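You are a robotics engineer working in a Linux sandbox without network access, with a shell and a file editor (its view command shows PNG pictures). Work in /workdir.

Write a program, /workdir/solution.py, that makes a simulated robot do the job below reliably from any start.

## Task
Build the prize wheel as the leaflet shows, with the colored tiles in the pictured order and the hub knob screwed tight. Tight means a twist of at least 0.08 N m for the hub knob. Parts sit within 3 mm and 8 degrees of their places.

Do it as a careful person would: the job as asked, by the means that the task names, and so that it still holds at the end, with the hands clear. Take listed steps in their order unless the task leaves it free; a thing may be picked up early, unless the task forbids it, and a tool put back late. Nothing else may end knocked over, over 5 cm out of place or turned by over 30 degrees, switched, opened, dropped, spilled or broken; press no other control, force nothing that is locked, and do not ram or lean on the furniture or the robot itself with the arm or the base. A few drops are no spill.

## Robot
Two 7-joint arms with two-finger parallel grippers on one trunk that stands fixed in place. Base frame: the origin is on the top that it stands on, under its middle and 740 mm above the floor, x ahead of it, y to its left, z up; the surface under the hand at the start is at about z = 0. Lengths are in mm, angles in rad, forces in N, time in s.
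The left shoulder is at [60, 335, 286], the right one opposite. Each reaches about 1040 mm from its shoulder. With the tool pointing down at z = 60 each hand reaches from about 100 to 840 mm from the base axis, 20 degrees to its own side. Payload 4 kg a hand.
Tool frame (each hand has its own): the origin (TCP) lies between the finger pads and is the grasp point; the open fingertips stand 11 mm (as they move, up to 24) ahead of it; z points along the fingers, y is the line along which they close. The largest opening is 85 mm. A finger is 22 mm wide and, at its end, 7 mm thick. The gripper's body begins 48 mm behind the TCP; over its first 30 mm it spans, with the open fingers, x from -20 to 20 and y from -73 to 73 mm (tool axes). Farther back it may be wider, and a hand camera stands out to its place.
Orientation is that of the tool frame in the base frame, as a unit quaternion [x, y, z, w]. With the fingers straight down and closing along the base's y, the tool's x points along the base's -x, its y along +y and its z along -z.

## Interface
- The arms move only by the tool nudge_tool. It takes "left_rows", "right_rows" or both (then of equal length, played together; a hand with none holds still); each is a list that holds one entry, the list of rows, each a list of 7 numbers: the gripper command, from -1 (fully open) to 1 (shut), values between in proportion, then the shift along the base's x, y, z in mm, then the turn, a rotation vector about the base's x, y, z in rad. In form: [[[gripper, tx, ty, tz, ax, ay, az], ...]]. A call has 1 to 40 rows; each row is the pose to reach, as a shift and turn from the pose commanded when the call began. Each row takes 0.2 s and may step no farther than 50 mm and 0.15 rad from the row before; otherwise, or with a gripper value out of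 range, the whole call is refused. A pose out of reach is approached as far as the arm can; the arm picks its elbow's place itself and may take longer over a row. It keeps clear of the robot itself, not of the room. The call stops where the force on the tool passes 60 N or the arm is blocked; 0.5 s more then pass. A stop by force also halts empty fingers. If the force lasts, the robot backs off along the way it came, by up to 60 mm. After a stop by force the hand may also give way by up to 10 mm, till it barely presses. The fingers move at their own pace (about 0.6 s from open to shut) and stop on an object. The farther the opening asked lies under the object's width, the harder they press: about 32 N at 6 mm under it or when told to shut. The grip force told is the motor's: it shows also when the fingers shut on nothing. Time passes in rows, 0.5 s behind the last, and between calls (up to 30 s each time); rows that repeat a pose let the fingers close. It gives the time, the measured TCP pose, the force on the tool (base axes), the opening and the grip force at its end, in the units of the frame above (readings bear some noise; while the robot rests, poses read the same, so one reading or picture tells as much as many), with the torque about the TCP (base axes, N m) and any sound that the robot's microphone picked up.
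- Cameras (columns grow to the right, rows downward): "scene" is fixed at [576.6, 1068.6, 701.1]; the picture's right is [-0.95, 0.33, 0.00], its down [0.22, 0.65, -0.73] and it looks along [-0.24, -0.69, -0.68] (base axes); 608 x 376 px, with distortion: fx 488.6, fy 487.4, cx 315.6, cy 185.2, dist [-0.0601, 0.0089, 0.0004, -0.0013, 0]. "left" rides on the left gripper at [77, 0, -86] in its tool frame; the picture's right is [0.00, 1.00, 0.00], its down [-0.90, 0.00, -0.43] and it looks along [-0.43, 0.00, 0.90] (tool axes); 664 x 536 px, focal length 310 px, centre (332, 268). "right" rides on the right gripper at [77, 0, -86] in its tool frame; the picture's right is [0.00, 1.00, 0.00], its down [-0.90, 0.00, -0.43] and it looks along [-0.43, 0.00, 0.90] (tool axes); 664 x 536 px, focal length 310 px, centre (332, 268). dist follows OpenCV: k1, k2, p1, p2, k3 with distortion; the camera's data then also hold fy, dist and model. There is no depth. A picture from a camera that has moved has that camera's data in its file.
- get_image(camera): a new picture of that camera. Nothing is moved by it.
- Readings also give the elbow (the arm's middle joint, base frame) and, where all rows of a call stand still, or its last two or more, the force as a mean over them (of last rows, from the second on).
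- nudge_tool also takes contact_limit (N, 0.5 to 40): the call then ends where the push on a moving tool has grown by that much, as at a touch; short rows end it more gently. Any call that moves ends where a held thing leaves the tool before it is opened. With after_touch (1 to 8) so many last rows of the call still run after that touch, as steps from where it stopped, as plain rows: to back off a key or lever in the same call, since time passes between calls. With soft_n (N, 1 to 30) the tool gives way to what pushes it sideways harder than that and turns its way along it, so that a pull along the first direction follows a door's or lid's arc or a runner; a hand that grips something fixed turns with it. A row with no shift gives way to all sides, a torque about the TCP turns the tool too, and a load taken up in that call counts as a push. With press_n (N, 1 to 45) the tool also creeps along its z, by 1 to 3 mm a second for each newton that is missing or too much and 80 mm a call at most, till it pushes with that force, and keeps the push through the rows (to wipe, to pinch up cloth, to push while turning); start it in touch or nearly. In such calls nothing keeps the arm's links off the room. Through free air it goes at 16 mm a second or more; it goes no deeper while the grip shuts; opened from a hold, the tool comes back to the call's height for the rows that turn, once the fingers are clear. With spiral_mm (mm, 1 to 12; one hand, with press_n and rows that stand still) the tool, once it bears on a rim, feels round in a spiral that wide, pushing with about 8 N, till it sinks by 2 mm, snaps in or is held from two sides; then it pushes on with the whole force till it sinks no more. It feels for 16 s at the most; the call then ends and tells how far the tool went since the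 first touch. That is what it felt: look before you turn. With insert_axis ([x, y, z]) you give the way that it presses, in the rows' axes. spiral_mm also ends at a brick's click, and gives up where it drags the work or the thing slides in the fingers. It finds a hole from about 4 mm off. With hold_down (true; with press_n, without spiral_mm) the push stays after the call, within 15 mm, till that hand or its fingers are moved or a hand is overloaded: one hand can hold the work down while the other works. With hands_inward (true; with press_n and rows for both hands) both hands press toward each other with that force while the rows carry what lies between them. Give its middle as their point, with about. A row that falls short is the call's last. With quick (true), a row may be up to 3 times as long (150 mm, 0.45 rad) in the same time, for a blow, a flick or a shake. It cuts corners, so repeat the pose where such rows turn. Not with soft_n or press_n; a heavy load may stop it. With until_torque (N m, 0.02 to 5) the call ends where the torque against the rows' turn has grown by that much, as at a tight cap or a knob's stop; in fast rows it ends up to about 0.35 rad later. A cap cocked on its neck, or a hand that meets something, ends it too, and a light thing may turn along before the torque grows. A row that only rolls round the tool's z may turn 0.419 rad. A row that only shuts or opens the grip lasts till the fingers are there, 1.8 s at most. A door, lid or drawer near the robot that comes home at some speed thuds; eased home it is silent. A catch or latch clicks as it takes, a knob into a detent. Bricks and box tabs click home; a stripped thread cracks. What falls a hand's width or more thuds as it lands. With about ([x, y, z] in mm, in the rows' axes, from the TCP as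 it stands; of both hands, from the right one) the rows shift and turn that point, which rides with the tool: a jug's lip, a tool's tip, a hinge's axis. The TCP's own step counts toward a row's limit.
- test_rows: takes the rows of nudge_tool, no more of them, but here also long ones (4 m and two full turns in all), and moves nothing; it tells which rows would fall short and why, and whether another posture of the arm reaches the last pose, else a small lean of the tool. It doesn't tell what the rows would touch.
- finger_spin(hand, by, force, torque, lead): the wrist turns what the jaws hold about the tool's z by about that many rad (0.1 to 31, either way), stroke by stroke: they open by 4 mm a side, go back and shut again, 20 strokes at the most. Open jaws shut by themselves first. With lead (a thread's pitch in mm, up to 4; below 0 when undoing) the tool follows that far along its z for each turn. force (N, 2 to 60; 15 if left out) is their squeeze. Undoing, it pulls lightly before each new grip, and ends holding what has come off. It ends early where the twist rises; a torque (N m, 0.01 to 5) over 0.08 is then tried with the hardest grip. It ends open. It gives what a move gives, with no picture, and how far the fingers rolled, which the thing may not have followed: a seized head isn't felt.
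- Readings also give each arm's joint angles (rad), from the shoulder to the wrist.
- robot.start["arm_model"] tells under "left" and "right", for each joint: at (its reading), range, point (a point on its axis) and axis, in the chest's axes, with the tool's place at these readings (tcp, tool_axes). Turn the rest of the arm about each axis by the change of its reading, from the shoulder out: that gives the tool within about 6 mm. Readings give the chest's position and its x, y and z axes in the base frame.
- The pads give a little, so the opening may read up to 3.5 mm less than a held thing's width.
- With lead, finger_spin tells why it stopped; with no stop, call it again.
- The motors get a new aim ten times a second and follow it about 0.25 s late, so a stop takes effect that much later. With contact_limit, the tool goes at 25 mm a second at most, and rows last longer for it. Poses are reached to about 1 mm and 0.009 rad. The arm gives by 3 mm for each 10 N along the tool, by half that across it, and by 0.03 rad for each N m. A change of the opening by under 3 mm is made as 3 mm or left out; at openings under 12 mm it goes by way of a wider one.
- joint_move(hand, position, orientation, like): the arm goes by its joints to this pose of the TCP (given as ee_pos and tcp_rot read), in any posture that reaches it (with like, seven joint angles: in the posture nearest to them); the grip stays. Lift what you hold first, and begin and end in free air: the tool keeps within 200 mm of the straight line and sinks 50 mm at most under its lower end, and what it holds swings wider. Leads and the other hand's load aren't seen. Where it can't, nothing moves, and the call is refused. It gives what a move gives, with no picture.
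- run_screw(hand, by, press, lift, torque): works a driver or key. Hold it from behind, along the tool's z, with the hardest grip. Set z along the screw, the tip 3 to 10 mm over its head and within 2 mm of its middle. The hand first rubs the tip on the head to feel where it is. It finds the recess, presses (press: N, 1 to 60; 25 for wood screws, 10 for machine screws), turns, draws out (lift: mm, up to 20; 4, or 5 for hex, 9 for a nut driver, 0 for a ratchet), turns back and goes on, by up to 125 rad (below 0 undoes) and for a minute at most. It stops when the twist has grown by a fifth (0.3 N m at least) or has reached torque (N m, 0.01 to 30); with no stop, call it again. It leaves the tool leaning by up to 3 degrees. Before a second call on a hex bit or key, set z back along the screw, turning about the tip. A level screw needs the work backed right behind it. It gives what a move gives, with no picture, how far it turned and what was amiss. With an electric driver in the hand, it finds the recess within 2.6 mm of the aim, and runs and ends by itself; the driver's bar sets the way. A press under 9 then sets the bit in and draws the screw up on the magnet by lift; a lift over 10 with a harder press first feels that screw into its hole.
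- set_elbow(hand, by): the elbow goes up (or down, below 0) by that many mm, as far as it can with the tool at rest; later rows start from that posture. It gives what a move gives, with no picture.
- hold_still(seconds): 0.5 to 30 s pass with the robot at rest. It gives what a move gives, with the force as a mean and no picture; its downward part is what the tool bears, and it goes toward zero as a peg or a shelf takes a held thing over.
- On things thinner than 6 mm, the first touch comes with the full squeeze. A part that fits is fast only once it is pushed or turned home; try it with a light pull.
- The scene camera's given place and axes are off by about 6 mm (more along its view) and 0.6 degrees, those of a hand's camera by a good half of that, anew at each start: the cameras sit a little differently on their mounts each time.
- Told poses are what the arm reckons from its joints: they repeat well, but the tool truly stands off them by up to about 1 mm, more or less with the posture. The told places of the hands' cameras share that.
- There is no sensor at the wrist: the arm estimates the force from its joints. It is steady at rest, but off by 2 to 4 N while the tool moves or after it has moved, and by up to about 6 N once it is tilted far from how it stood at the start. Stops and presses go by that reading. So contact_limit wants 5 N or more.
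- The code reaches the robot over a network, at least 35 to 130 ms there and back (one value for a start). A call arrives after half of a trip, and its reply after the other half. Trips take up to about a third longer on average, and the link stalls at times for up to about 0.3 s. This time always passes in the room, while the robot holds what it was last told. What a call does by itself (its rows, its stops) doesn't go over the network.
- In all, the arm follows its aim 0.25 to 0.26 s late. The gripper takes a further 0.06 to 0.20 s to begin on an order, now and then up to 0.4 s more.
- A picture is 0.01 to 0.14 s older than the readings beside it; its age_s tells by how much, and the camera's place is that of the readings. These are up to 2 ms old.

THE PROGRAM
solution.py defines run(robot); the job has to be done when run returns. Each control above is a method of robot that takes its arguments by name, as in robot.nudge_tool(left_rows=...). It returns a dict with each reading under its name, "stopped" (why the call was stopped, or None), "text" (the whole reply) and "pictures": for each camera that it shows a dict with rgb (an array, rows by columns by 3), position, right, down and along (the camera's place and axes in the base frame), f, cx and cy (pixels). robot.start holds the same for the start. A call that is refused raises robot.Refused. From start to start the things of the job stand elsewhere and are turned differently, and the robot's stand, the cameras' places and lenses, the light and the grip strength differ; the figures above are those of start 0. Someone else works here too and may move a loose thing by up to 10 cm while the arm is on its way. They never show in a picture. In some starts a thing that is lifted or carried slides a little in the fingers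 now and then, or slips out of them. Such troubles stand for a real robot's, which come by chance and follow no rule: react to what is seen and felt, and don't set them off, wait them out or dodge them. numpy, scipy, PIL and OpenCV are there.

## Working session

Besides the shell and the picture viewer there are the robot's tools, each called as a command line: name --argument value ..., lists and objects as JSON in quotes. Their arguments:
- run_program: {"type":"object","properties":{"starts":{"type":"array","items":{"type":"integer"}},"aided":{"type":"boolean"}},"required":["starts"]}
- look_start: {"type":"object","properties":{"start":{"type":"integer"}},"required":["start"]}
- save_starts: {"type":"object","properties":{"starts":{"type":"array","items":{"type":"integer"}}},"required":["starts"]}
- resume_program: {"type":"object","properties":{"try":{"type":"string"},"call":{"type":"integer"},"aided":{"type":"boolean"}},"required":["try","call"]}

Start 0 reads:
time: 0.0
left_ee_pos: [382.6, 497.1, 324.4]
left_tcp_rot: [0.0, 1.0, 0.0, 0.0]
left_ft_force: [0.0, 0.0, 0.0]
left_torque: [0.0, 0.0, 0.0]
left_finger_gap: 85.3
left_gripper_force: 0.1
left_joint angles: [0.002, 0.136, 0.562, 1.672, -0.075, 1.353, -2.567]
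left_elbow: [120.9, 336.0, 702.1]
right_ee_pos: [371.9, 58.4, 258.1]
right_tcp_rot: [0.001, 1.0, 0.0, 0.0]
right_ft_force: [0.0, 0.0, 0.0]
right_torque: [0.0, 0.0, 0.0]
right_finger_gap: 85.3
right_gripper_force: 0.1
right_joint angles: [0.888, 0.487, -0.005, 1.375, 0.003, 1.279, 2.246]
right_elbow: [187.9, -180.9, 657.9]
chest position: [-0.1, -0.2, 285.9]
chest axes: [[1.0, -0.0002, 0.0], [0.0002, 1.0, 0.0], [0.0, 0.0, 1.0]]
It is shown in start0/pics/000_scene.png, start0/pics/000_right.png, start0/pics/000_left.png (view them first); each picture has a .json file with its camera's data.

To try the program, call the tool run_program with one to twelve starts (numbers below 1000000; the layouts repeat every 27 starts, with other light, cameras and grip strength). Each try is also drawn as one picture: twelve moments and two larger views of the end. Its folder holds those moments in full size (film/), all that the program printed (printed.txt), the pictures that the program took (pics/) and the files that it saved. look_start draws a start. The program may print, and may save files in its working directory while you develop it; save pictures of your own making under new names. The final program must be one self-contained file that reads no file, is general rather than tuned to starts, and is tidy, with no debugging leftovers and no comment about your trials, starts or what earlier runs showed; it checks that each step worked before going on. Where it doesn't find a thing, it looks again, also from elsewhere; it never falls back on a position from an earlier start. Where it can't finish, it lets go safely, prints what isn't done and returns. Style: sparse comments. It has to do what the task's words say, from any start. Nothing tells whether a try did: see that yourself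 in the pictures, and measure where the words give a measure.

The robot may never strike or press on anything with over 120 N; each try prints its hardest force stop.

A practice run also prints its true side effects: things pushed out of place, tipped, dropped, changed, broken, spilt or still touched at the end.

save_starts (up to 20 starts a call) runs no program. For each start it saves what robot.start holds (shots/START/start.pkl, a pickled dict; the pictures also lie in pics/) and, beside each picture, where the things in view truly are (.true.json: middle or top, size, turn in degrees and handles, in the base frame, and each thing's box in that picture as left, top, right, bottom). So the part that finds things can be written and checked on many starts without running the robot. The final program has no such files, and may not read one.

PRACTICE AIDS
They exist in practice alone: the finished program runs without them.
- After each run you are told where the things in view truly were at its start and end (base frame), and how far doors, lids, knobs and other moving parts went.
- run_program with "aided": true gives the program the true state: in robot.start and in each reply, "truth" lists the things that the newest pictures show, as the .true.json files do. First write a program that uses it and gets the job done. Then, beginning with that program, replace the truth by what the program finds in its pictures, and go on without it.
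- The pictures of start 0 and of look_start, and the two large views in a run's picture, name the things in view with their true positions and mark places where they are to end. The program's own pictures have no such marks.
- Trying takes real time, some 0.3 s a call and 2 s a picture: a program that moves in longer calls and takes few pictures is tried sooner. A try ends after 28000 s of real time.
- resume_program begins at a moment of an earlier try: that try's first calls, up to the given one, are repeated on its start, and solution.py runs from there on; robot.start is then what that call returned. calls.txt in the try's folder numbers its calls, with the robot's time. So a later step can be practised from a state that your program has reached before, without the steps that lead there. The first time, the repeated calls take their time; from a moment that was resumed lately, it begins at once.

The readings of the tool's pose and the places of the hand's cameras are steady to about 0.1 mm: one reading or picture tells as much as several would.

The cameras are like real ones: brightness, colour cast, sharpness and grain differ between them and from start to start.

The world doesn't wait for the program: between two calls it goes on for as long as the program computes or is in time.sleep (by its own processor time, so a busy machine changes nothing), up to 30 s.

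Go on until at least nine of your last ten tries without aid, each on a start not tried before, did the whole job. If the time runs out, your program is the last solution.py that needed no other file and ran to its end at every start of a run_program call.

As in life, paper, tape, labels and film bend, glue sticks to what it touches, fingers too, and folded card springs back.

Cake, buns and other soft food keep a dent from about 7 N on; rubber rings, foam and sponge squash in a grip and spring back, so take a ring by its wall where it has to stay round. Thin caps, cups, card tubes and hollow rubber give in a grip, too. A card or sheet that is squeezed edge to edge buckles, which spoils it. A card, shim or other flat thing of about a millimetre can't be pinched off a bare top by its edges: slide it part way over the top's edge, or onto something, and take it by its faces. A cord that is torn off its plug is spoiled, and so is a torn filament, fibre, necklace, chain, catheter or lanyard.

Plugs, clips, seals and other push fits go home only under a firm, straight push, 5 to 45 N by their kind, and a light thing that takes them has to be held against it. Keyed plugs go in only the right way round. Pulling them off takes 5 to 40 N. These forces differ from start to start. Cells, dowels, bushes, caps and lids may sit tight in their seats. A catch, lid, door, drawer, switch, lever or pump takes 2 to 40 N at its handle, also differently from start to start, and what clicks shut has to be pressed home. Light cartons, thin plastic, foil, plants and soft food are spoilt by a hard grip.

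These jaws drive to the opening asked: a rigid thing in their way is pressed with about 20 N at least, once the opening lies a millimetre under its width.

```bash
cd /workdir; ls -laR . | head -50; cat start0/pics/*.json; nproc; free -g; python3 -c "import cv2, scipy, numpy; print(cv2.__version__, scipy.__version__, numpy.__version__)"
```

```text
.:
total 16
drwxr-xr-x  4 agent agent 4096 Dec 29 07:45 .
drwxr-xr-x 22 root  root  4096 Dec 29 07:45 ..
drwxr-xr-x  2 agent agent 4096 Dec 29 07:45 pics
drwxr-xr-x  3 agent agent 4096 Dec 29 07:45 start0

./pics:
total 8
drwxr-xr-x 2 agent agent 4096 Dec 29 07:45 .
drwxr-xr-x 4 agent agent 4096 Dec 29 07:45 ..

./start0:
total 12
drwxr-xr-x 3 agent agent 4096 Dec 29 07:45 .
drwxr-xr-x 4 agent agent 4096 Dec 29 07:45 ..
drwxr-xr-x 2 agent agent 4096 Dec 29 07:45 pics

./start0/pics:
total 1352
drwxr-xr-x 2 agent agent   4096 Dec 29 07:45 .
drwxr-xr-x 3 agent agent   4096 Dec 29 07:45 ..
-rw-r--r-- 1 agent agent    189 Jan  1  1970 000_left.json
-rw-r--r-- 1 agent agent 547281 Jan  1  1970 000_left.png
-rw-r--r-- 1 agent agent    192 Jan  1  1970 000_right.json
-rw-r--r-- 1 agent agent 452798 Jan  1  1970 000_right.png
-rw-r--r-- 1 agent agent    274 Jan  1  1970 000_scene.json
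-rw-r--r-- 1 agent agent 359167 Jan  1  1970 000_scene.png
{"position": [305.2, 497.0, 410.2], "right": [0.0013, 1.0, 0.0007], "down": [0.9029, -0.0015, 0.4298], "along": [0.4298, 0.0, -0.9029], "f": 310.0, "cx": 332.0, "cy": 268.0, "age_s": 0.047}{"position": [294.3, 58.5, 343.9], "right": [0.0017, 1.0, 0.0003], "down": [0.9028, -0.0017, 0.4302], "along": [0.4302, -0.0005, -0.9028], "f": 310.0, "cx": 332.0, "cy": 268.0, "age_s": 0.046}{"position": [576.6, 1068.6, 701.1], "right": [-0.9455, 0.3257, 0.0], "down": [0.2228, 0.6467, -0.7294], "along": [-0.2376, -0.6897, -0.684], "f": 488.6, "cx": 315.6, "cy": 185.2, "fy": 487.4, "dist": [-0.0601, 0.0089, 0.0004, -0.0013, 0], "model": "radial", "age_s": 0.076}2
               total        used        free      shared  buff/cache   available
Mem:               3           0           3           0           0           3
Swap:              0           0           0
4.12.0 1.16.1 2.3.5
```

View /workdir/start0/pics/000_scene.png

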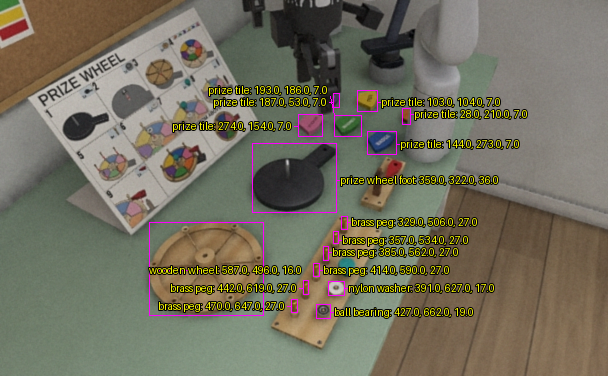

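View /workdir/start0/pics/000_right.png

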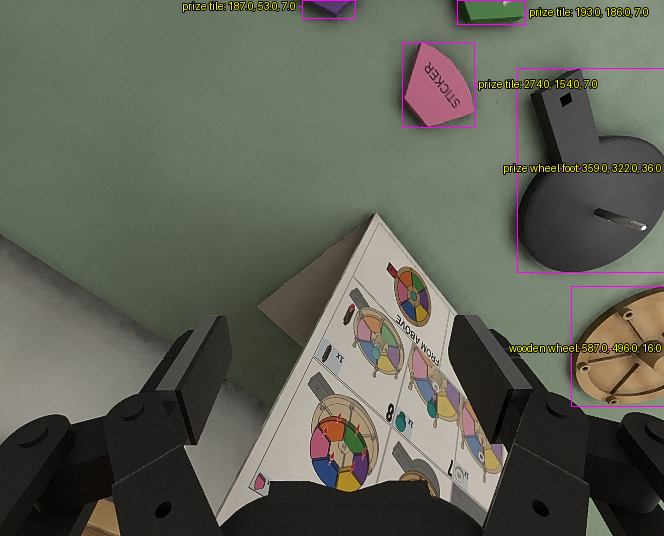

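View /workdir/start0/pics/000_left.png

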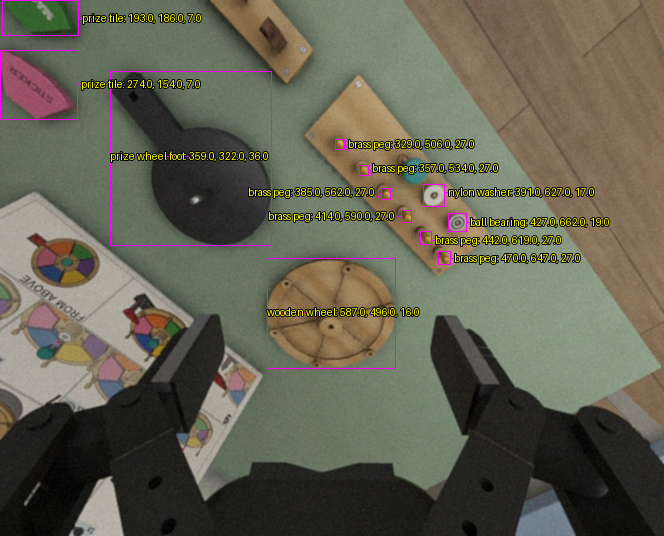

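save_starts --starts '[0,1,2,3,4,5,6,7,8,9,10,11,12,13,14,15,16,17,18,19]'

```text
shots/0: start.pkl, pics/000_scene.true.json, pics/000_right.true.json, pics/000_left.true.json
shots/1: start.pkl, pics/000_scene.true.json, pics/000_right.true.json, pics/000_left.true.json
shots/2: start.pkl, pics/000_scene.true.json, pics/000_right.true.json, pics/000_left.true.json
shots/3: start.pkl, pics/000_scene.true.json, pics/000_right.true.json, pics/000_left.true.json
shots/4: start.pkl, pics/000_scene.true.json, pics/000_right.true.json, pics/000_left.true.json
shots/5: start.pkl, pics/000_scene.true.json, pics/000_right.true.json, pics/000_left.true.json
shots/6: start.pkl, pics/000_scene.true.json, pics/000_right.true.json, pics/000_left.true.json
shots/7: start.pkl, pics/000_scene.true.json, pics/000_right.true.json, pics/000_left.true.json
shots/8: start.pkl, pics/000_scene.true.json, pics/000_right.true.json, pics/000_left.true.json
shots/9: start.pkl, pics/000_scene.true.json, pics/000_right.true.json, pics/000_left.true.json
shots/10: start.pkl, pics/000_scene.true.json, pics/000_right.true.json, pics/000_left.true.json
shots/11: start.pkl, pics/000_scene.true.json, pics/000_right.true.json, pics/000_left.true.json
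shots/12: start.pkl, pics/000_scene.true.json, pics/000_right.true.json, pics/000_left.true.json
shots/13: start.pkl, pics/000_scene.true.json, pics/000_right.true.json, pics/000_left.true.json
shots/14: start.pkl, pics/000_scene.true.json, pics/000_right.true.json, pics/000_left.true.json
shots/15: start.pkl, pics/000_scene.true.json, pics/000_right.true.json, pics/000_left.true.json
shots/16: start.pkl, pics/000_scene.true.json, pics/000_right.true.json, pics/000_left.true.json
shots/17: start.pkl, pics/000_scene.true.json, pics/000_right.true.json, pics/000_left.true.json
shots/18: start.pkl, pics/000_scene.true.json, pics/000_right.true.json, pics/000_left.true.json
shots/19: start.pkl, pics/000_scene.true.json, pics/000_right.true.json, pics/000_left.true.json
```

look_start --start 1

```text
time: 0.0
left_ee_pos: [538.2, -74.6, 298.0]
left_tcp_rot: [0.0, 1.0, 0.001, 0.0]
left_ft_force: [0.0, 0.0, 0.0]
left_torque: [0.0, 0.0, 0.0]
left_finger_gap: 85.2
left_gripper_force: 0.1
left_joint angles: [0.702, 0.848, 0.002, 0.586, 0.0, 1.71, 2.442]
left_elbow: [304.2, 130.9, 564.1]
right_ee_pos: [432.8, -615.2, 248.2]
right_tcp_rot: [-0.001, 1.0, 0.001, 0.0]
right_ft_force: [0.0, 0.0, 0.0]
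right_torque: [0.0, 0.0, 0.0]
right_finger_gap: 85.2
right_gripper_force: 0.0
right_joint angles: [-0.457, 0.433, 0.3, 1.51, -0.134, 1.218, -2.363]
right_elbow: [218.3, -414.1, 667.1]
chest position: [0.0, 0.1, 285.7]
chest axes: [[1.0, 0.0004, 0.0], [-0.0004, 1.0, 0.0], [0.0, 0.0, 1.0]]
pictures: runs/002_start1/pics/000_scene.png, runs/002_start1/pics/000_right.png, runs/002_start1/pics/000_left.png
```

```bash
cd /workdir; ls -R shots/0 runs; cat shots/0/pics/000_scene.true.json; echo; python3 -c "
import pickle
d=pickle.load(open('shots/0/start.pkl','rb'))
for k,v in d.items():
    if k=='pictures':
        for c,p in v.items(): print(c,{a:(b if a!='rgb' else b.shape) for a,b in p.items()})
    else: print(k,':',v)
"
```

```text
runs:
002_start1

runs/002_start1:
pics

runs/002_start1/pics:
000_left.json
000_left.png
000_right.json
000_right.png
000_scene.json
000_scene.png

shots/0:
pics
start.pkl

shots/0/pics:
000_left.json
000_left.png
000_left.true.json
000_right.json
000_right.png
000_right.true.json
000_scene.json
000_scene.png
000_scene.true.json
{"time_s": 0.0, "things": [{"name": "prize wheel foot", "centre": [359.0, 322.0, 36.0], "size": [219.0, 150.0, 73.0], "yaw": -147.0, "tilt": 0, "foot_top_z": [0.0, 73.0], "box": [252, 143, 336, 212]}, {"name": "ball bearing", "centre": [427.0, 662.0, 19.0], "size": [22.0, 22.0, 7.0], "yaw": -135.0, "tilt": 0, "foot_top_z": [15.0, 22.0], "box": [316, 304, 330, 318]}, {"name": "wooden wheel", "centre": [587.0, 496.0, 16.0], "size": [200.0, 200.0, 32.0], "yaw": -135.0, "tilt": 0, "foot_top_z": [0.0, 32.0], "handles": [[587.0, 496.0, 22.0]], "box": [149, 222, 263, 315]}, {"name": "prize tile", "centre": [274.0, 154.0, 7.0], "size": [80.0, 49.0, 13.0], "yaw": -134.0, "tilt": 0, "foot_top_z": [0.0, 13.0], "box": [298, 114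, 322, 136]}, {"name": "brass peg", "centre": [470.0, 647.0, 27.0], "size": [10.0, 10.0, 38.0], "yaw": -135.0, "tilt": 0, "foot_top_z": [8.0, 46.0], "box": [291, 299, 297, 312]}, {"name": "prize tile", "centre": [144.0, 273.0, 7.0], "size": [80.0, 49.0, 13.0], "yaw": -152.0, "tilt": 0, "foot_top_z": [0.0, 13.0], "box": [367, 131, 396, 154]}, {"name": "brass peg", "centre": [442.0, 619.0, 27.0], "size": [10.0, 10.0, 38.0], "yaw": -135.0, "tilt": 0, "foot_top_z": [8.0, 46.0], "box": [303, 280, 308, 294]}, {"name": "prize tile", "centre": [103.0, 104.0, 7.0], "size": [80.0, 49.0, 13.0], "yaw": -122.0, "tilt": 0, "foot_top_z": [0.0, 13.0], "box": [357, 90, 377, 111]}, {"name": "brass peg", "centre": [414.0, 590.0, 27.0], "size": [10.0, 10.0, 38.0], "yaw": -135.0, "tilt": 0, "foot_top_z": [8.0, 46.0], "box": [313, 263, 319, 276]}, {"name": "prize tile", "centre": [187.0, 53.0, 7.0], "size": [80.0, 49.0, 13.0], "yaw": -113.0, "tilt": 0, "foot_top_z": [0.0, 13.0], "box": [333, 93, 339, 107]}, {"name": "brass peg", "centre": [385.0, 562.0, 27.0], "size": [10.0, 10.0, 38.0], "yaw": -135.0, "tilt": 0, "foot_top_z": [8.0, 46.0], "box": [323, 246, 328, 260]}, {"name": "prize tile", "centre": [193.0, 186.0, 7.0], "size": [80.0, 49.0, 13.0], "yaw": -147.0, "tilt": 0, "foot_top_z": [0.0, 13.0], "box": [334, 115, 361, 136]}, {"name": "brass peg", "centre": [357.0, 534.0, 27.0], "size": [10.0, 10.0, 38.0], "yaw": -135.0, "tilt": 0, "foot_top_z": [8.0, 46.0], "box": [333, 231, 338, 243]}, {"name": "prize tile", "centre": [28.0, 210.0, 7.0], "size": [80.0, 49.0, 13.0], "yaw": -120.0, "tilt": 0, "foot_top_z": [0.0, 13.0], "box": [402, 108, 410, 124]}, {"name": "brass peg", "centre": [329.0, 506.0, 27.0], "size": [10.0, 10.0, 38.0], "yaw": -135.0, "tilt": 0, "foot_top_z": [8.0, 46.0], "box":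 [341, 216, 347, 229]}, {"name": "nylon washer", "centre": [391.0, 627.0, 17.0], "size": [26.0, 26.0, 4.0], "yaw": -135.0, "tilt": 0, "foot_top_z": [15.0, 19.0], "box": [328, 281, 344, 295]}]}
stopped : None
text : time: 0.0
left_ee_pos: [382.6, 497.1, 324.4]
left_tcp_rot: [0.0, 1.0, 0.0, 0.0]
left_ft_force: [0.0, 0.0, 0.0]
left_torque: [0.0, 0.0, 0.0]
left_finger_gap: 85.3
left_gripper_force: 0.1
left_joint angles: [0.002, 0.136, 0.562, 1.672, -0.075, 1.353, -2.567]
left_elbow: [120.9, 336.0, 702.1]
right_ee_pos: [371.9, 58.4, 258.1]
right_tcp_rot: [0.001, 1.0, 0.0, 0.0]
right_ft_force: [0.0, 0.0, 0.0]
right_torque: [0.0, 0.0, 0.0]
right_finger_gap: 85.3
right_gripper_force: 0.1
right_joint angles: [0.888, 0.487, -0.005, 1.375, 0.003, 1.279, 2.246]
right_elbow: [187.9, -180.9, 657.9]
chest position: [-0.1, -0.2, 285.9]
chest axes: [[1.0, -0.0002, 0.0], [0.0002, 1.0, 0.0], [0.0, 0.0, 1.0]]
time : 0.0
left_ee_pos : [382.6, 497.1, 324.4]
left_tcp_rot : [0.0, 1.0, 0.0, 0.0]
left_ft_force : [0.0, 0.0, 0.0]
left_torque : [0.0, 0.0, 0.0]
left_finger_gap : 85.3
left_gripper_force : 0.1
left_joint angles : [0.002, 0.136, 0.562, 1.672, -0.075, 1.353, -2.567]
left_elbow : [120.9, 336.0, 702.1]
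right_ee_pos : [371.9, 58.4, 258.1]
right_tcp_rot : [0.001, 1.0, 0.0, 0.0]
right_ft_force : [0.0, 0.0, 0.0]
right_torque : [0.0, 0.0, 0.0]
right_finger_gap : 85.3
right_gripper_force : 0.1
right_joint angles : [0.888, 0.487, -0.005, 1.375, 0.003, 1.279, 2.246]
right_elbow : [187.9, -180.9, 657.9]
chest position : [-0.1, -0.2, 285.9]
chest axes : [[1.0, -0.0002, 0.0], [0.0002, 1.0, 0.0], [0.0, 0.0, 1.0]]
scene {'position': array([ 576.6, 1068.6,  701.1]), 'right': array([-0.9455,  0.3257,  0.    ]), 'down': array([ 0.2228,  0.6467, -0.7294]), 'along': array([-0.2376, -0.6897, -0.684 ]), 'f': 488.6, 'cx': 315.6, 'cy': 185.2, 'fy': 487.4, 'dist': array([-0.0601,  0.0089,  0.0004, -0.0013,  0.    ]), 'model': 'radial', 'age_s': 0.076, 'rgb': (376, 608, 3)}
right {'position': array([294.3,  58.5, 343.9]), 'right': array([1.7e-03, 1.0e+00, 3.0e-04]), 'down': array([ 0.9028, -0.0017,  0.4302]), 'along': array([ 4.302e-01, -5.000e-04, -9.028e-01]), 'f': 310.0, 'cx': 332.0, 'cy': 268.0, 'age_s': 0.046, 'rgb': (536, 664, 3)}
left {'position': array([305.2, 497. , 410.2]), 'right': array([1.3e-03, 1.0e+00, 7.0e-04]), 'down': array([ 0.9029, -0.0015,  0.4298]), 'along': array([ 0.4298,  0.    , -0.9029]), 'f': 310.0, 'cx': 332.0, 'cy': 268.0, 'age_s': 0.047, 'rgb': (536, 664, 3)}
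arm_model : {'left': {'at': [0.00157, 0.13701, 0.56269, 1.67272, -0.07453, 1.35315, -2.56808], 'range': [[-3.05433, 3.05433], [-2.19911, 2.19911], [-3.05433, 3.05433], [0.03491, 2.53073], [-3.05433, 3.05433], [-2.04204, 2.04204], [-3.05433, 3.05433]], 'point': [[60.0, 330.0, -128.3], [60.0, 335.4, 0.0], [88.7, 341.7, 208.4], [120.8, 336.3, 416.4], [295.2, 441.2, 371.0], [382.2, 497.2, 348.1], [382.3, 497.0, 180.7]], 'axis': [[0.0, 0.0, -1.0], [0.0015, 1.0, 0.0], [0.1366, -0.0002, 0.9906], [-0.5272, 0.8466, 0.0729], [0.8205, 0.5294, -0.2157], [-0.5422, 0.8403, 0.0001], [0.0001, 0.0002, -1.0]], 'slides': [False, False, False, False, False, False, False], 'tcp': [382.4, 497.1, 38.6], 'tool_axes': [[-1.0, 0.0004, -0.0001], [0.0004, 1.0, 0.0002], [0.0001, 0.0002, -1.0]]}, 'right': {'at': [0.88872, 0.48712, -0.00506, 1.37445, 0.00279, 1.27968, 2.24694], 'range': [[-3.05433, 3.05433], [-2.19911, 2.19911], [-3.05433, 3.05433], [0.03491, 2.53073], [-3.05433, 3.05433], [-2.04204, 2.04204], [-3.05433, 3.05433]], 'point': [[60.0, -330.0, -128.3], [64.2, -333.4, 0.0], [131.2, -261.0, 186.0], [188.3, -180.5, 371.9], [308.4, -20.9, 312.2], [371.8, 58.3, 281.8], [371.8, 58.5, 114.3]], 'axis': [[0.0, 0.0, 1.0], [-0.7763, 0.6304, 0.0], [-0.295, -0.3633, -0.8837], [-0.7791, 0.6269, 0.0023], [-0.6001, -0.7468, 0.2866], [-0.7796, 0.6263, -0.0003], [-0.0005, -0.0002, 1.0]], 'slides': [False, False, False, False, False, False, False], 'tcp': [371.8, 58.5, -27.7], 'tool_axes': [[-1.0, 0.0007, -0.0005], [0.0007, 1.0, 0.0002], [0.0005, 0.0002, -1.0]]}}
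```

View /workdir/runs/002_start1/pics/000_scene.png

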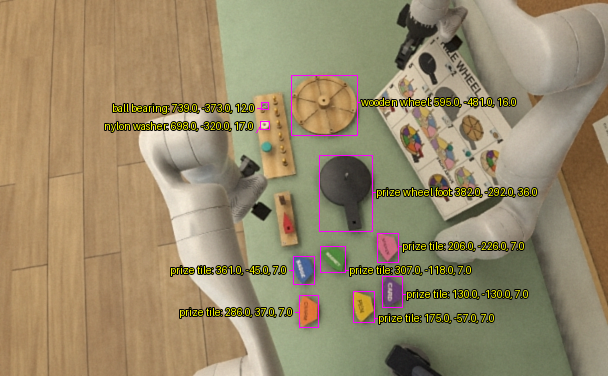

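save_starts --starts '[20,21,22,23,24,25,26]'

```text
shots/20: start.pkl, pics/000_scene.true.json, pics/000_right.true.json, pics/000_left.true.json
shots/21: start.pkl, pics/000_scene.true.json, pics/000_right.true.json, pics/000_left.true.json
shots/22: start.pkl, pics/000_scene.true.json, pics/000_right.true.json, pics/000_left.true.json
shots/23: start.pkl, pics/000_scene.true.json, pics/000_right.true.json, pics/000_left.true.json
shots/24: start.pkl, pics/000_scene.true.json, pics/000_right.true.json, pics/000_left.true.json
shots/25: start.pkl, pics/000_scene.true.json, pics/000_right.true.json, pics/000_left.true.json
shots/26: start.pkl, pics/000_scene.true.json, pics/000_right.true.json, pics/000_left.true.json
```

```bash
cd /workdir; mkdir -p v; cat > mont.py <<'E'
import pickle,numpy as np,cv2,sys
def load(s): return pickle.load(open(f'shots/{s}/start.pkl','rb'))
for k in range(3):
    ims=[]
    for s in range(9*k,9*k+9):
        im=load(s)['pictures']['scene']['rgb'][:,:,::-1].copy()
        im=cv2.resize(im,(608,376))
        cv2.putText(im,str(s),(5,25),0,0.9,(0,0,255),2)
        ims.append(im)
    cv2.imwrite(f'v/m{k}.png',np.vstack([np.hstack(ims[i*3:i*3+3]) for i in range(3)]))
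for s in range(27):
    d=load(s)
    p=d['pictures']
    print(s,p['scene']['rgb'].shape,p['scene']['position'],p['scene']['f'],p['left']['rgb'].shape,p['left']['f'],p['right']['f'],d['left_ee_pos'],d['right_ee_pos'],d['chest position'], 'dist' in p['left'])
E
python3 mont.py
```

```text
0 (376, 608, 3) [ 576.6 1068.6  701.1] 488.6 (536, 664, 3) 310.0 310.0 [382.6, 497.1, 324.4] [371.9, 58.4, 258.1] [-0.1, -0.2, 285.9] False
1 (376, 608, 3) [ 311.5  -26.9 1028. ] 371.3 (536, 664, 3) 310.0 310.0 [538.2, -74.6, 298.0] [432.8, -615.2, 248.2] [0.0, 0.1, 285.7] False
2 (376, 608, 3) [-559.7  148.8 1024.7] 488.6 (536, 664, 3) 310.0 310.0 [467.0, 546.0, 280.1] [376.7, 1.6, 348.5] [-0.2, -0.1, 285.9] False
3 (376, 608, 3) [ 731.7 1285.   983.6] 488.6 (536, 664, 3) 310.0 310.0 [411.2, 473.5, 333.1] [376.1, 12.4, 263.3] [0.1, 0.1, 285.8] False
4 (376, 608, 3) [ 438.1 1123.9  723. ] 482.9 (536, 664, 3) 310.0 310.0 [357.7, 489.4, 335.7] [374.2, 39.6, 344.6] [-0.0, 0.0, 285.8] False
5 (376, 608, 3) [ 114.4  645.8 1002.8] 399.9 (536, 664, 3) 310.0 310.0 [411.1, 473.8, 352.0] [376.3, 3.7, 281.4] [0.1, 0.0, 285.8] False
6 (376, 608, 3) [ 493.6 1128.3 1182.8] 488.6 (536, 664, 3) 310.0 310.0 [463.6, 605.8, 273.7] [371.2, 58.9, 304.8] [0.1, -0.0, 285.9] False
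7 (376, 608, 3) [ 615.8 1058.2 1222.5] 488.6 (536, 664, 3) 310.0 310.0 [478.6, 542.7, 305.7] [374.8, 30.3, 268.0] [-0.1, 0.0, 285.9] False
8 (376, 608, 3) [ 608.2 1434.5  772.5] 488.6 (536, 664, 3) 310.0 310.0 [429.9, 611.6, 330.4] [376.3, 6.7, 321.0] [-0.1, 0.1, 285.7] False
9 (376, 608, 3) [ 656.1 -165.7 1069.7] 362.8 (536, 664, 3) 310.0 310.0 [376.1, -5.0, 250.0] [407.1, -615.1, 314.7] [0.0, 0.1, 285.7] False
10 (376, 608, 3) [ 647.2 -190.7 1064.7] 373.7 (536, 664, 3) 310.0 310.0 [374.8, -32.8, 264.8] [458.0, -591.0, 282.2] [-0.0, -0.1, 285.8] False
11 (376, 608, 3) [ 280.7  583.9 1053.1] 336.0 (536, 664, 3) 310.0 310.0 [446.8, 536.8, 321.2] [375.4, 27.8, 331.6] [-0.1, -0.0, 285.8] False
12 (376, 608, 3) [ 480.5 1407.1  945.6] 488.6 (536, 664, 3) 310.0 310.0 [485.9, 536.5, 323.8] [370.7, 63.0, 227.8] [-0.1, 0.2, 285.8] False
13 (376, 608, 3) [ 609.9 1450.9  782.4] 488.6 (536, 664, 3) 310.0 310.0 [466.1, 480.7, 263.4] [374.1, 41.5, 286.1] [-0.0, 0.2, 285.8] False
14 (376, 608, 3) [ 782.1 1565.8 1279. ] 488.6 (536, 664, 3) 310.0 310.0 [398.8, 431.1, 284.2] [373.7, 44.4, 351.3] [-0.1, -0.1, 285.7] False
15 (376, 608, 3) [205.2 973.6 803.4] 422.4 (536, 664, 3) 310.0 310.0 [451.4, 518.6, 284.1] [376.1, 7.3, 265.5] [-0.1, 0.1, 285.8] False
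16 (376, 608, 3) [ 432.8 1738.  1142.1] 488.6 (536, 664, 3) 310.0 310.0 [409.5, 631.6, 327.9] [375.6, 19.3, 297.8] [0.1, 0.1, 285.8] False
17 (376, 608, 3) [924.  951.7 640.1] 470.0 (536, 664, 3) 310.0 310.0 [450.2, 522.0, 251.0] [369.6, 67.8, 277.5] [0.3, -0.1, 285.8] False
18 (376, 608, 3) [ 457.2 1552.4 1326.3] 488.6 (536, 664, 3) 310.0 310.0 [412.3, 628.9, 271.0] [375.6, 8.2, 323.6] [0.0, 0.0, 286.1] False
19 (376, 608, 3) [ 647.6  -36.1 1063.9] 443.0 (536, 664, 3) 310.0 310.0 [375.8, -1.8, 274.6] [474.0, -584.4, 284.1] [-0.1, -0.1, 285.8] False
20 (376, 608, 3) [ 310.  1040.6  823.1] 433.5 (536, 664, 3) 310.0 310.0 [435.0, 613.5, 251.8] [374.5, 39.1, 299.5] [-0.2, -0.2, 285.9] False
21 (376, 608, 3) [ 585.5 1029.7  781.3] 485.6 (536, 664, 3) 310.0 310.0 [428.1, 596.9, 306.3] [374.3, 35.9, 350.9] [-0.0, -0.0, 285.8] False
22 (376, 608, 3) [ 321.   882.9 1367.9] 488.6 (536, 664, 3) 310.0 310.0 [444.0, 598.6, 315.2] [372.7, 50.1, 339.5] [0.0, 0.0, 285.8] False
23 (376, 608, 3) [ 796.2 -302.4 1024.2] 325.2 (536, 664, 3) 310.0 310.0 [371.9, -54.8, 254.4] [431.0, -635.2, 333.3] [-0.1, 0.0, 285.8] False
24 (376, 608, 3) [ 144.7 1079.2  694.3] 482.7 (536, 664, 3) 310.0 310.0 [448.0, 604.7, 259.5] [376.4, 7.9, 274.3] [0.0, -0.2, 285.9] False
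25 (376, 608, 3) [ 566.6 1136.6  674.1] 474.3 (536, 664, 3) 310.0 310.0 [433.9, 637.8, 282.1] [370.5, 65.1, 325.5] [0.0, -0.1, 285.9] False
26 (376, 608, 3) [ 243.1  521.2 1077.5] 416.4 (536, 664, 3) 310.0 310.0 [411.8, 452.9, 274.5] [374.7, 31.8, 332.7] [0.0, 0.1, 285.7] False
```

View /workdir/v/m0.png

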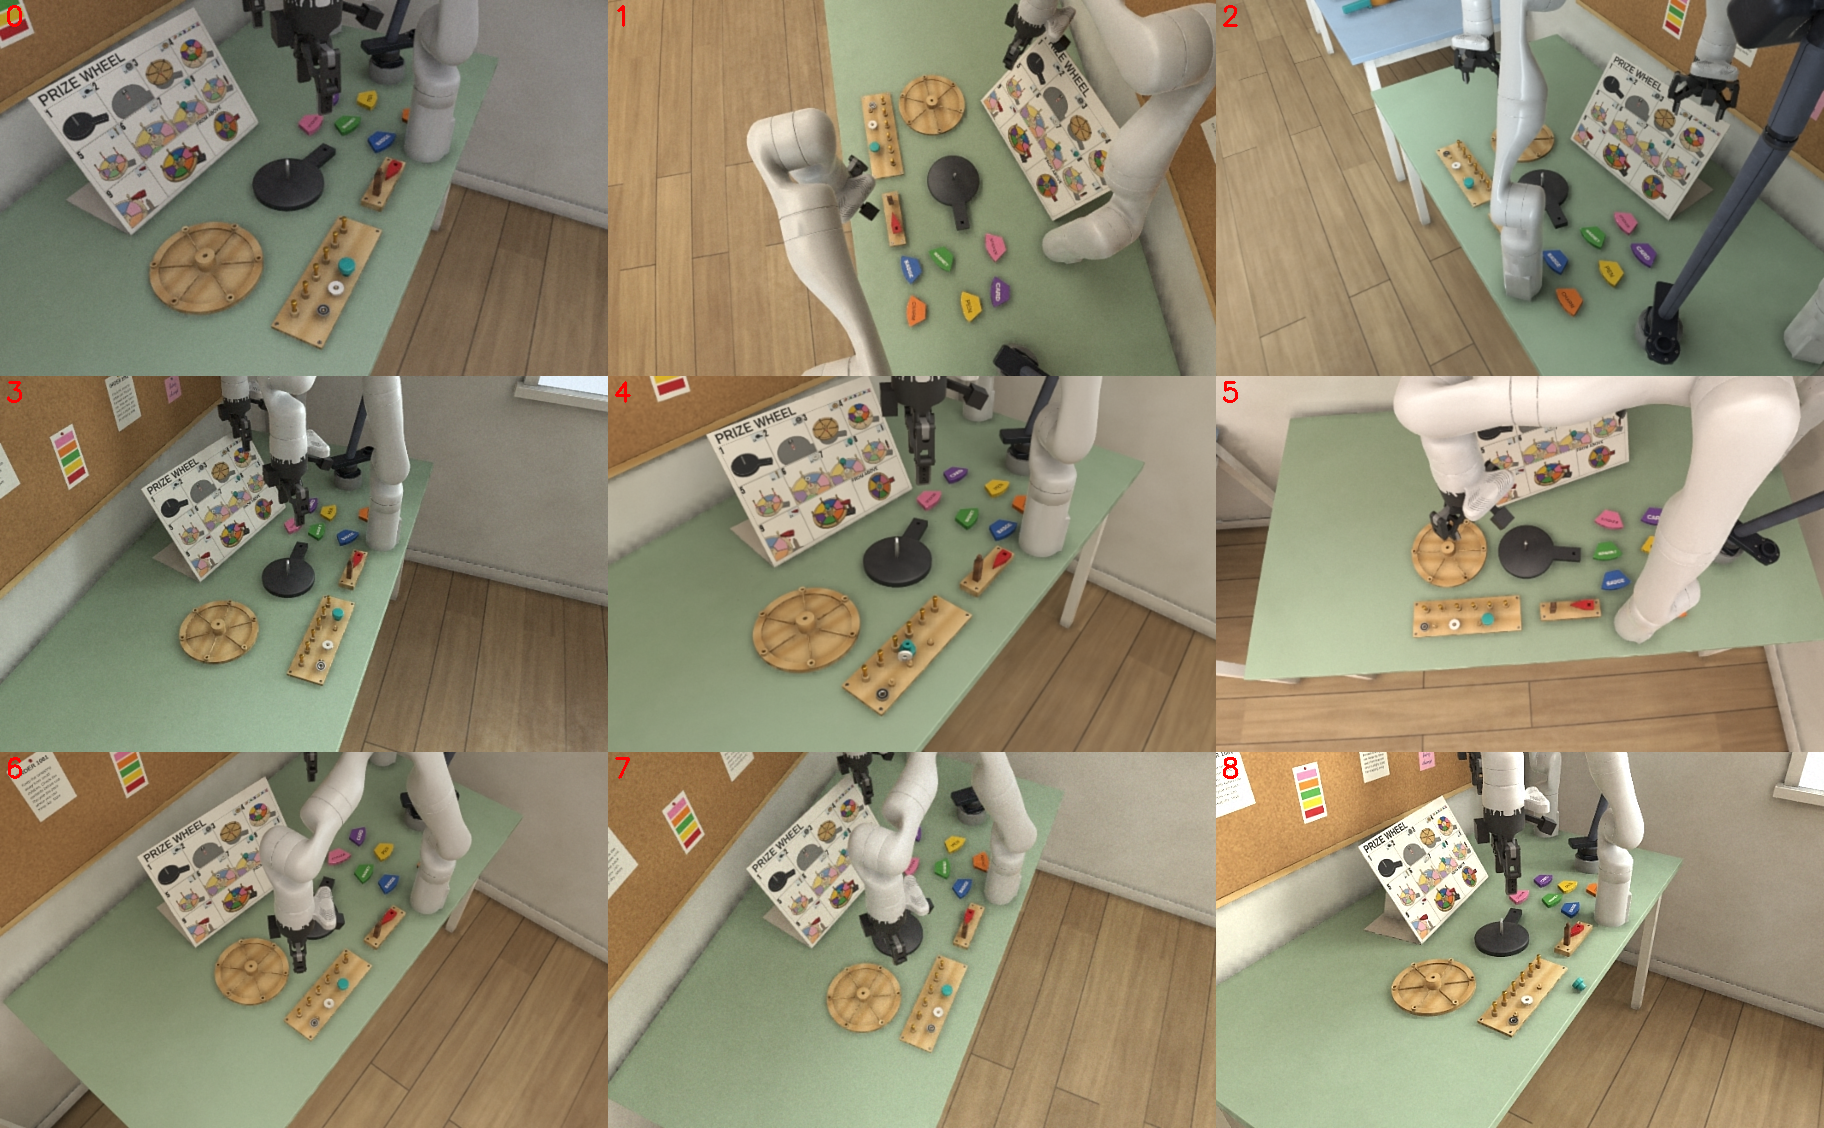

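View /workdir/v/m1.png

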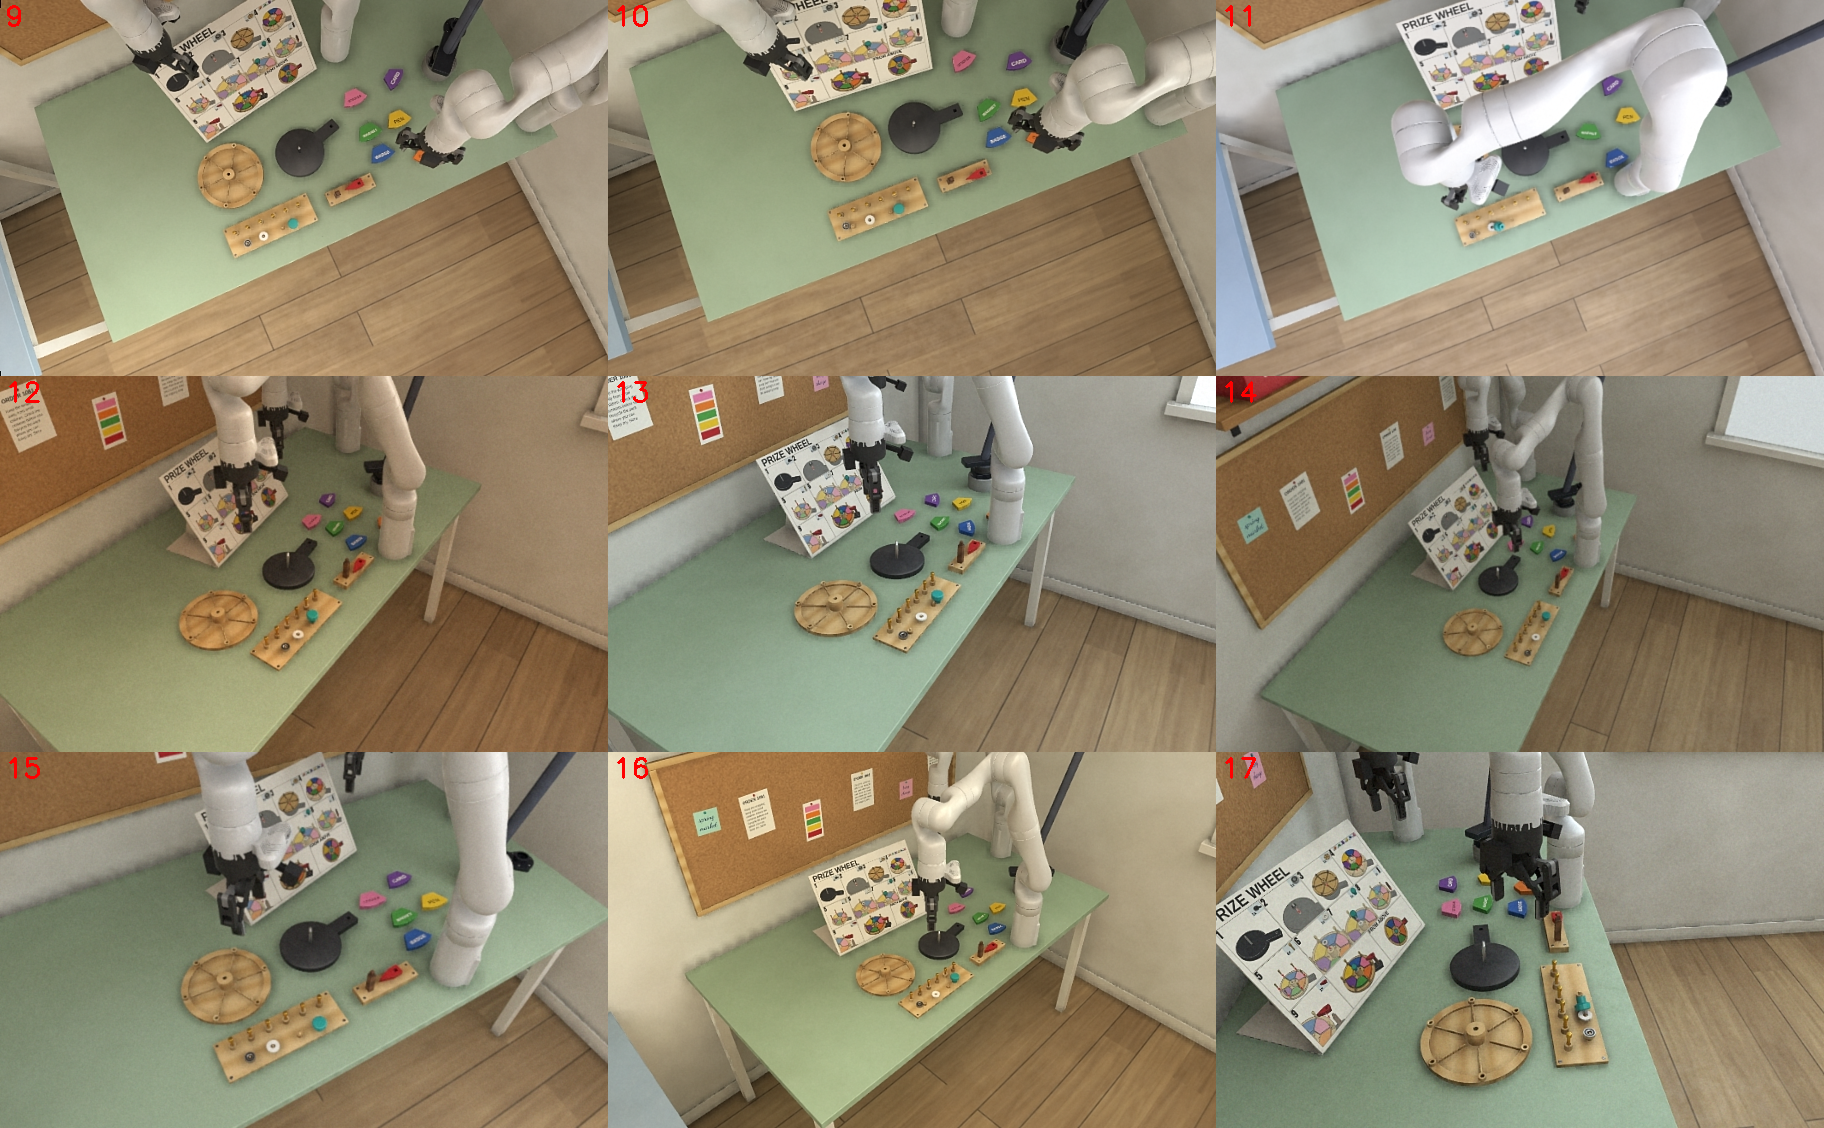

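View /workdir/v/m2.png

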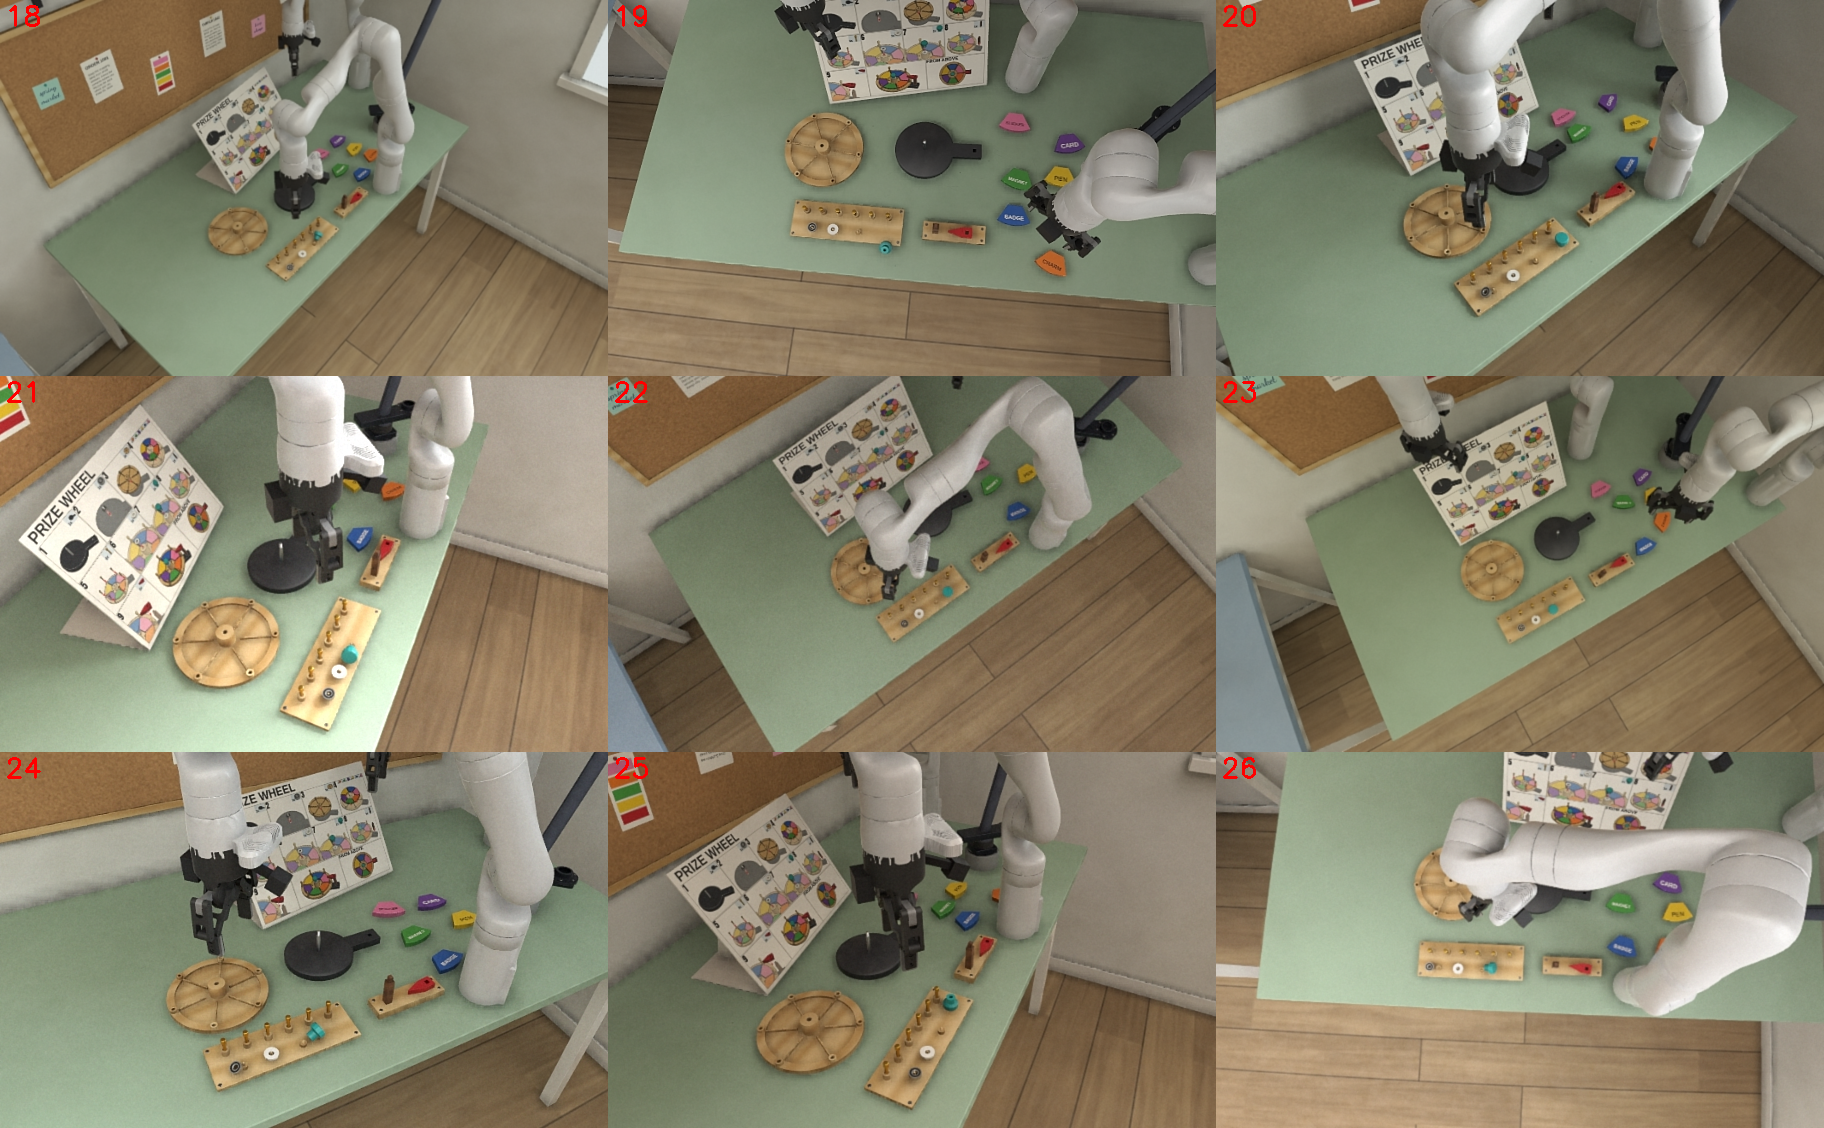

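```bash
cd /workdir; cat > tr.py <<'E'
import json,glob
def truth(s):
    out={}
    for c in ['scene','left','right']:
        for t in json.load(open(f'shots/{s}/pics/000_{c}.true.json'))['things']:
            out[(t['name'],tuple(t['centre']))]=t
    return list(out.values())
if __name__=='__main__':
  names={}
  for s in range(27):
    T=truth(s)
    print('==',s, end=' ')
    for t in T:
        names.setdefault(t['name'],set()).add(tuple(t['size']))
        if t['name'] not in('prize tile','brass peg'): print(t['name'].split()[-1],[int(x) for x in t['centre']],int(t['yaw']),t['tilt'],end=' | ')
    print()
  print(names)
E
python3 tr.py
```

```text
== 0 foot [359, 322, 36] -147 0 | bearing [427, 662, 19] -135 0 | wheel [587, 496, 16] -135 0 | washer [391, 627, 17] -135 0 | 
== 1 foot [382, -292, 36] 135 0 | bearing [739, -373, 12] 141 0 | wheel [595, -481, 16] 139 0 | washer [698, -320, 17] 135 0 | 
== 2 foot [342, 338, 36] -145 0 | bearing [438, 677, 12] -139 0 | wheel [565, 470, 16] -133 0 | washer [391, 627, 17] -135 0 | 
== 3 foot [359, 331, 36] -131 0 | bearing [433, 674, 16] -133 26 | wheel [617, 460, 16] -125 0 | washer [391, 627, 17] -135 0 | 
== 4 foot [371, 322, 36] -118 0 | bearing [444, 683, 12] -132 0 | wheel [576, 515, 16] -143 0 | washer [400, 616, 20] 175 90 | 
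== 5 foot [361, 340, 36] -143 0 | bearing [445, 681, 12] -135 0 | wheel [545, 495, 16] -136 0 | washer [391, 627, 17] -135 0 | 
== 6 foot [384, 316, 36] -118 0 | bearing [435, 675, 15] -142 23 | wheel [584, 500, 16] -135 0 | washer [391, 627, 17] -135 0 | post [231, 440, 44] -135 0 | 
== 7 foot [383, 327, 36] -127 0 | bearing [426, 663, 19] -135 0 | wheel [558, 507, 16] -138 0 | washer [391, 627, 17] -135 0 | 
== 8 foot [373, 328, 36] -120 0 | bearing [436, 681, 12] -138 0 | wheel [592, 508, 16] -124 0 | washer [391, 627, 17] -135 0 | 
== 9 foot [394, -295, 36] 151 0 | bearing [733, -355, 19] 135 0 | wheel [564, -483, 16] 135 0 | washer [698, -320, 17] 135 0 | post [511, -160, 44] 135 0 | pointer [466, -124, 22] 135 0 | 
== 10 foot [383, -290, 36] 136 0 | bearing [740, -374, 12] 123 0 | wheel [537, -469, 16] 140 0 | washer [698, -320, 17] 135 0 | post [511, -160, 44] 135 0 | pointer [467, -101, 22] 137 0 | 
== 11 foot [370, 350, 36] -135 0 | bearing [437, 675, 15] -111 21 | wheel [588, 472, 16] -133 0 | washer [393, 628, 17] -139 0 | post [231, 440, 44] -135 0 | 
== 12 foot [363, 348, 36] -127 0 | bearing [427, 662, 19] -135 0 | wheel [584, 531, 16] -138 0 | washer [391, 627, 17] -135 0 | 
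== 13 foot [367, 354, 36] -137 0 | bearing [445, 672, 12] -137 0 | wheel [578, 525, 16] -137 0 | washer [391, 627, 17] -135 0 | post [231, 440, 44] -135 0 | 
== 14 foot [390, 295, 36] -139 0 | bearing [440, 674, 12] -142 0 | wheel [575, 517, 16] -134 0 | washer [391, 627, 17] -135 0 | post [231, 440, 44] -135 0 | 
== 15 foot [374, 320, 36] -124 0 | bearing [427, 662, 19] -135 0 | wheel [545, 507, 16] -139 0 | washer [391, 627, 17] -135 0 | post [231, 440, 44] -135 0 | 
== 16 foot [353, 338, 36] -127 0 | bearing [443, 667, 12] -146 0 | wheel [559, 520, 16] -141 0 | washer [391, 627, 17] -135 0 | post [231, 440, 44] -135 0 | 
== 17 foot [375, 345, 36] -131 0 | bearing [426, 661, 19] -134 0 | wheel [556, 505, 16] -129 0 | washer [393, 629, 17] -133 0 | 
== 18 foot [376, 334, 36] -135 0 | bearing [434, 675, 15] -138 24 | wheel [602, 504, 16] -132 0 | washer [391, 627, 17] -135 0 | 
== 19 foot [371, -314, 36] 138 0 | bearing [733, -355, 19] 135 0 | wheel [592, -505, 16] 129 0 | washer [698, -320, 17] 135 0 | 
== 20 foot [394, 304, 36] -134 0 | bearing [440, 670, 15] -147 22 | wheel [563, 496, 16] -136 0 | washer [391, 627, 17] -135 0 | 
== 21 foot [376, 314, 36] -136 0 | bearing [427, 662, 19] -135 0 | wheel [561, 481, 16] -137 0 | washer [393, 629, 17] -133 0 | 
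== 22 foot [388, 298, 36] -147 0 | bearing [427, 662, 19] -135 0 | wheel [568, 524, 16] -132 0 | washer [391, 627, 17] -135 0 | post [231, 440, 44] -135 0 | 
== 23 foot [396, -302, 36] 138 0 | bearing [733, -356, 19] 135 0 | wheel [582, -497, 16] 140 0 | washer [698, -320, 17] 135 0 | post [511, -161, 44] 135 0 | pointer [457, -116, 22] 133 0 | 
== 24 foot [379, 321, 36] -135 0 | bearing [436, 672, 16] -145 25 | wheel [555, 518, 16] -126 0 | washer [391, 627, 17] -135 0 | post [231, 440, 44] -135 0 | 
== 25 foot [388, 304, 36] -155 0 | bearing [426, 664, 19] -129 0 | wheel [576, 493, 16] -134 0 | washer [391, 627, 17] -135 0 | 
== 26 foot [390, 310, 36] -142 0 | bearing [445, 678, 12] -135 0 | wheel [573, 489, 16] -128 0 | washer [391, 627, 17] -135 0 | 
{'prize wheel foot': {(219.0, 150.0, 73.0)}, 'ball bearing': {(22.0, 22.0, 7.0)}, 'wooden wheel': {(200.0, 200.0, 32.0)}, 'prize tile': {(80.0, 49.0, 13.0)}, 'brass peg': {(10.0, 10.0, 38.0)}, 'nylon washer': {(26.0, 26.0, 4.0)}, 'pointer post': {(14.0, 14.0, 80.0)}, 'red pointer': {(58.0, 24.0, 12.0)}}
```

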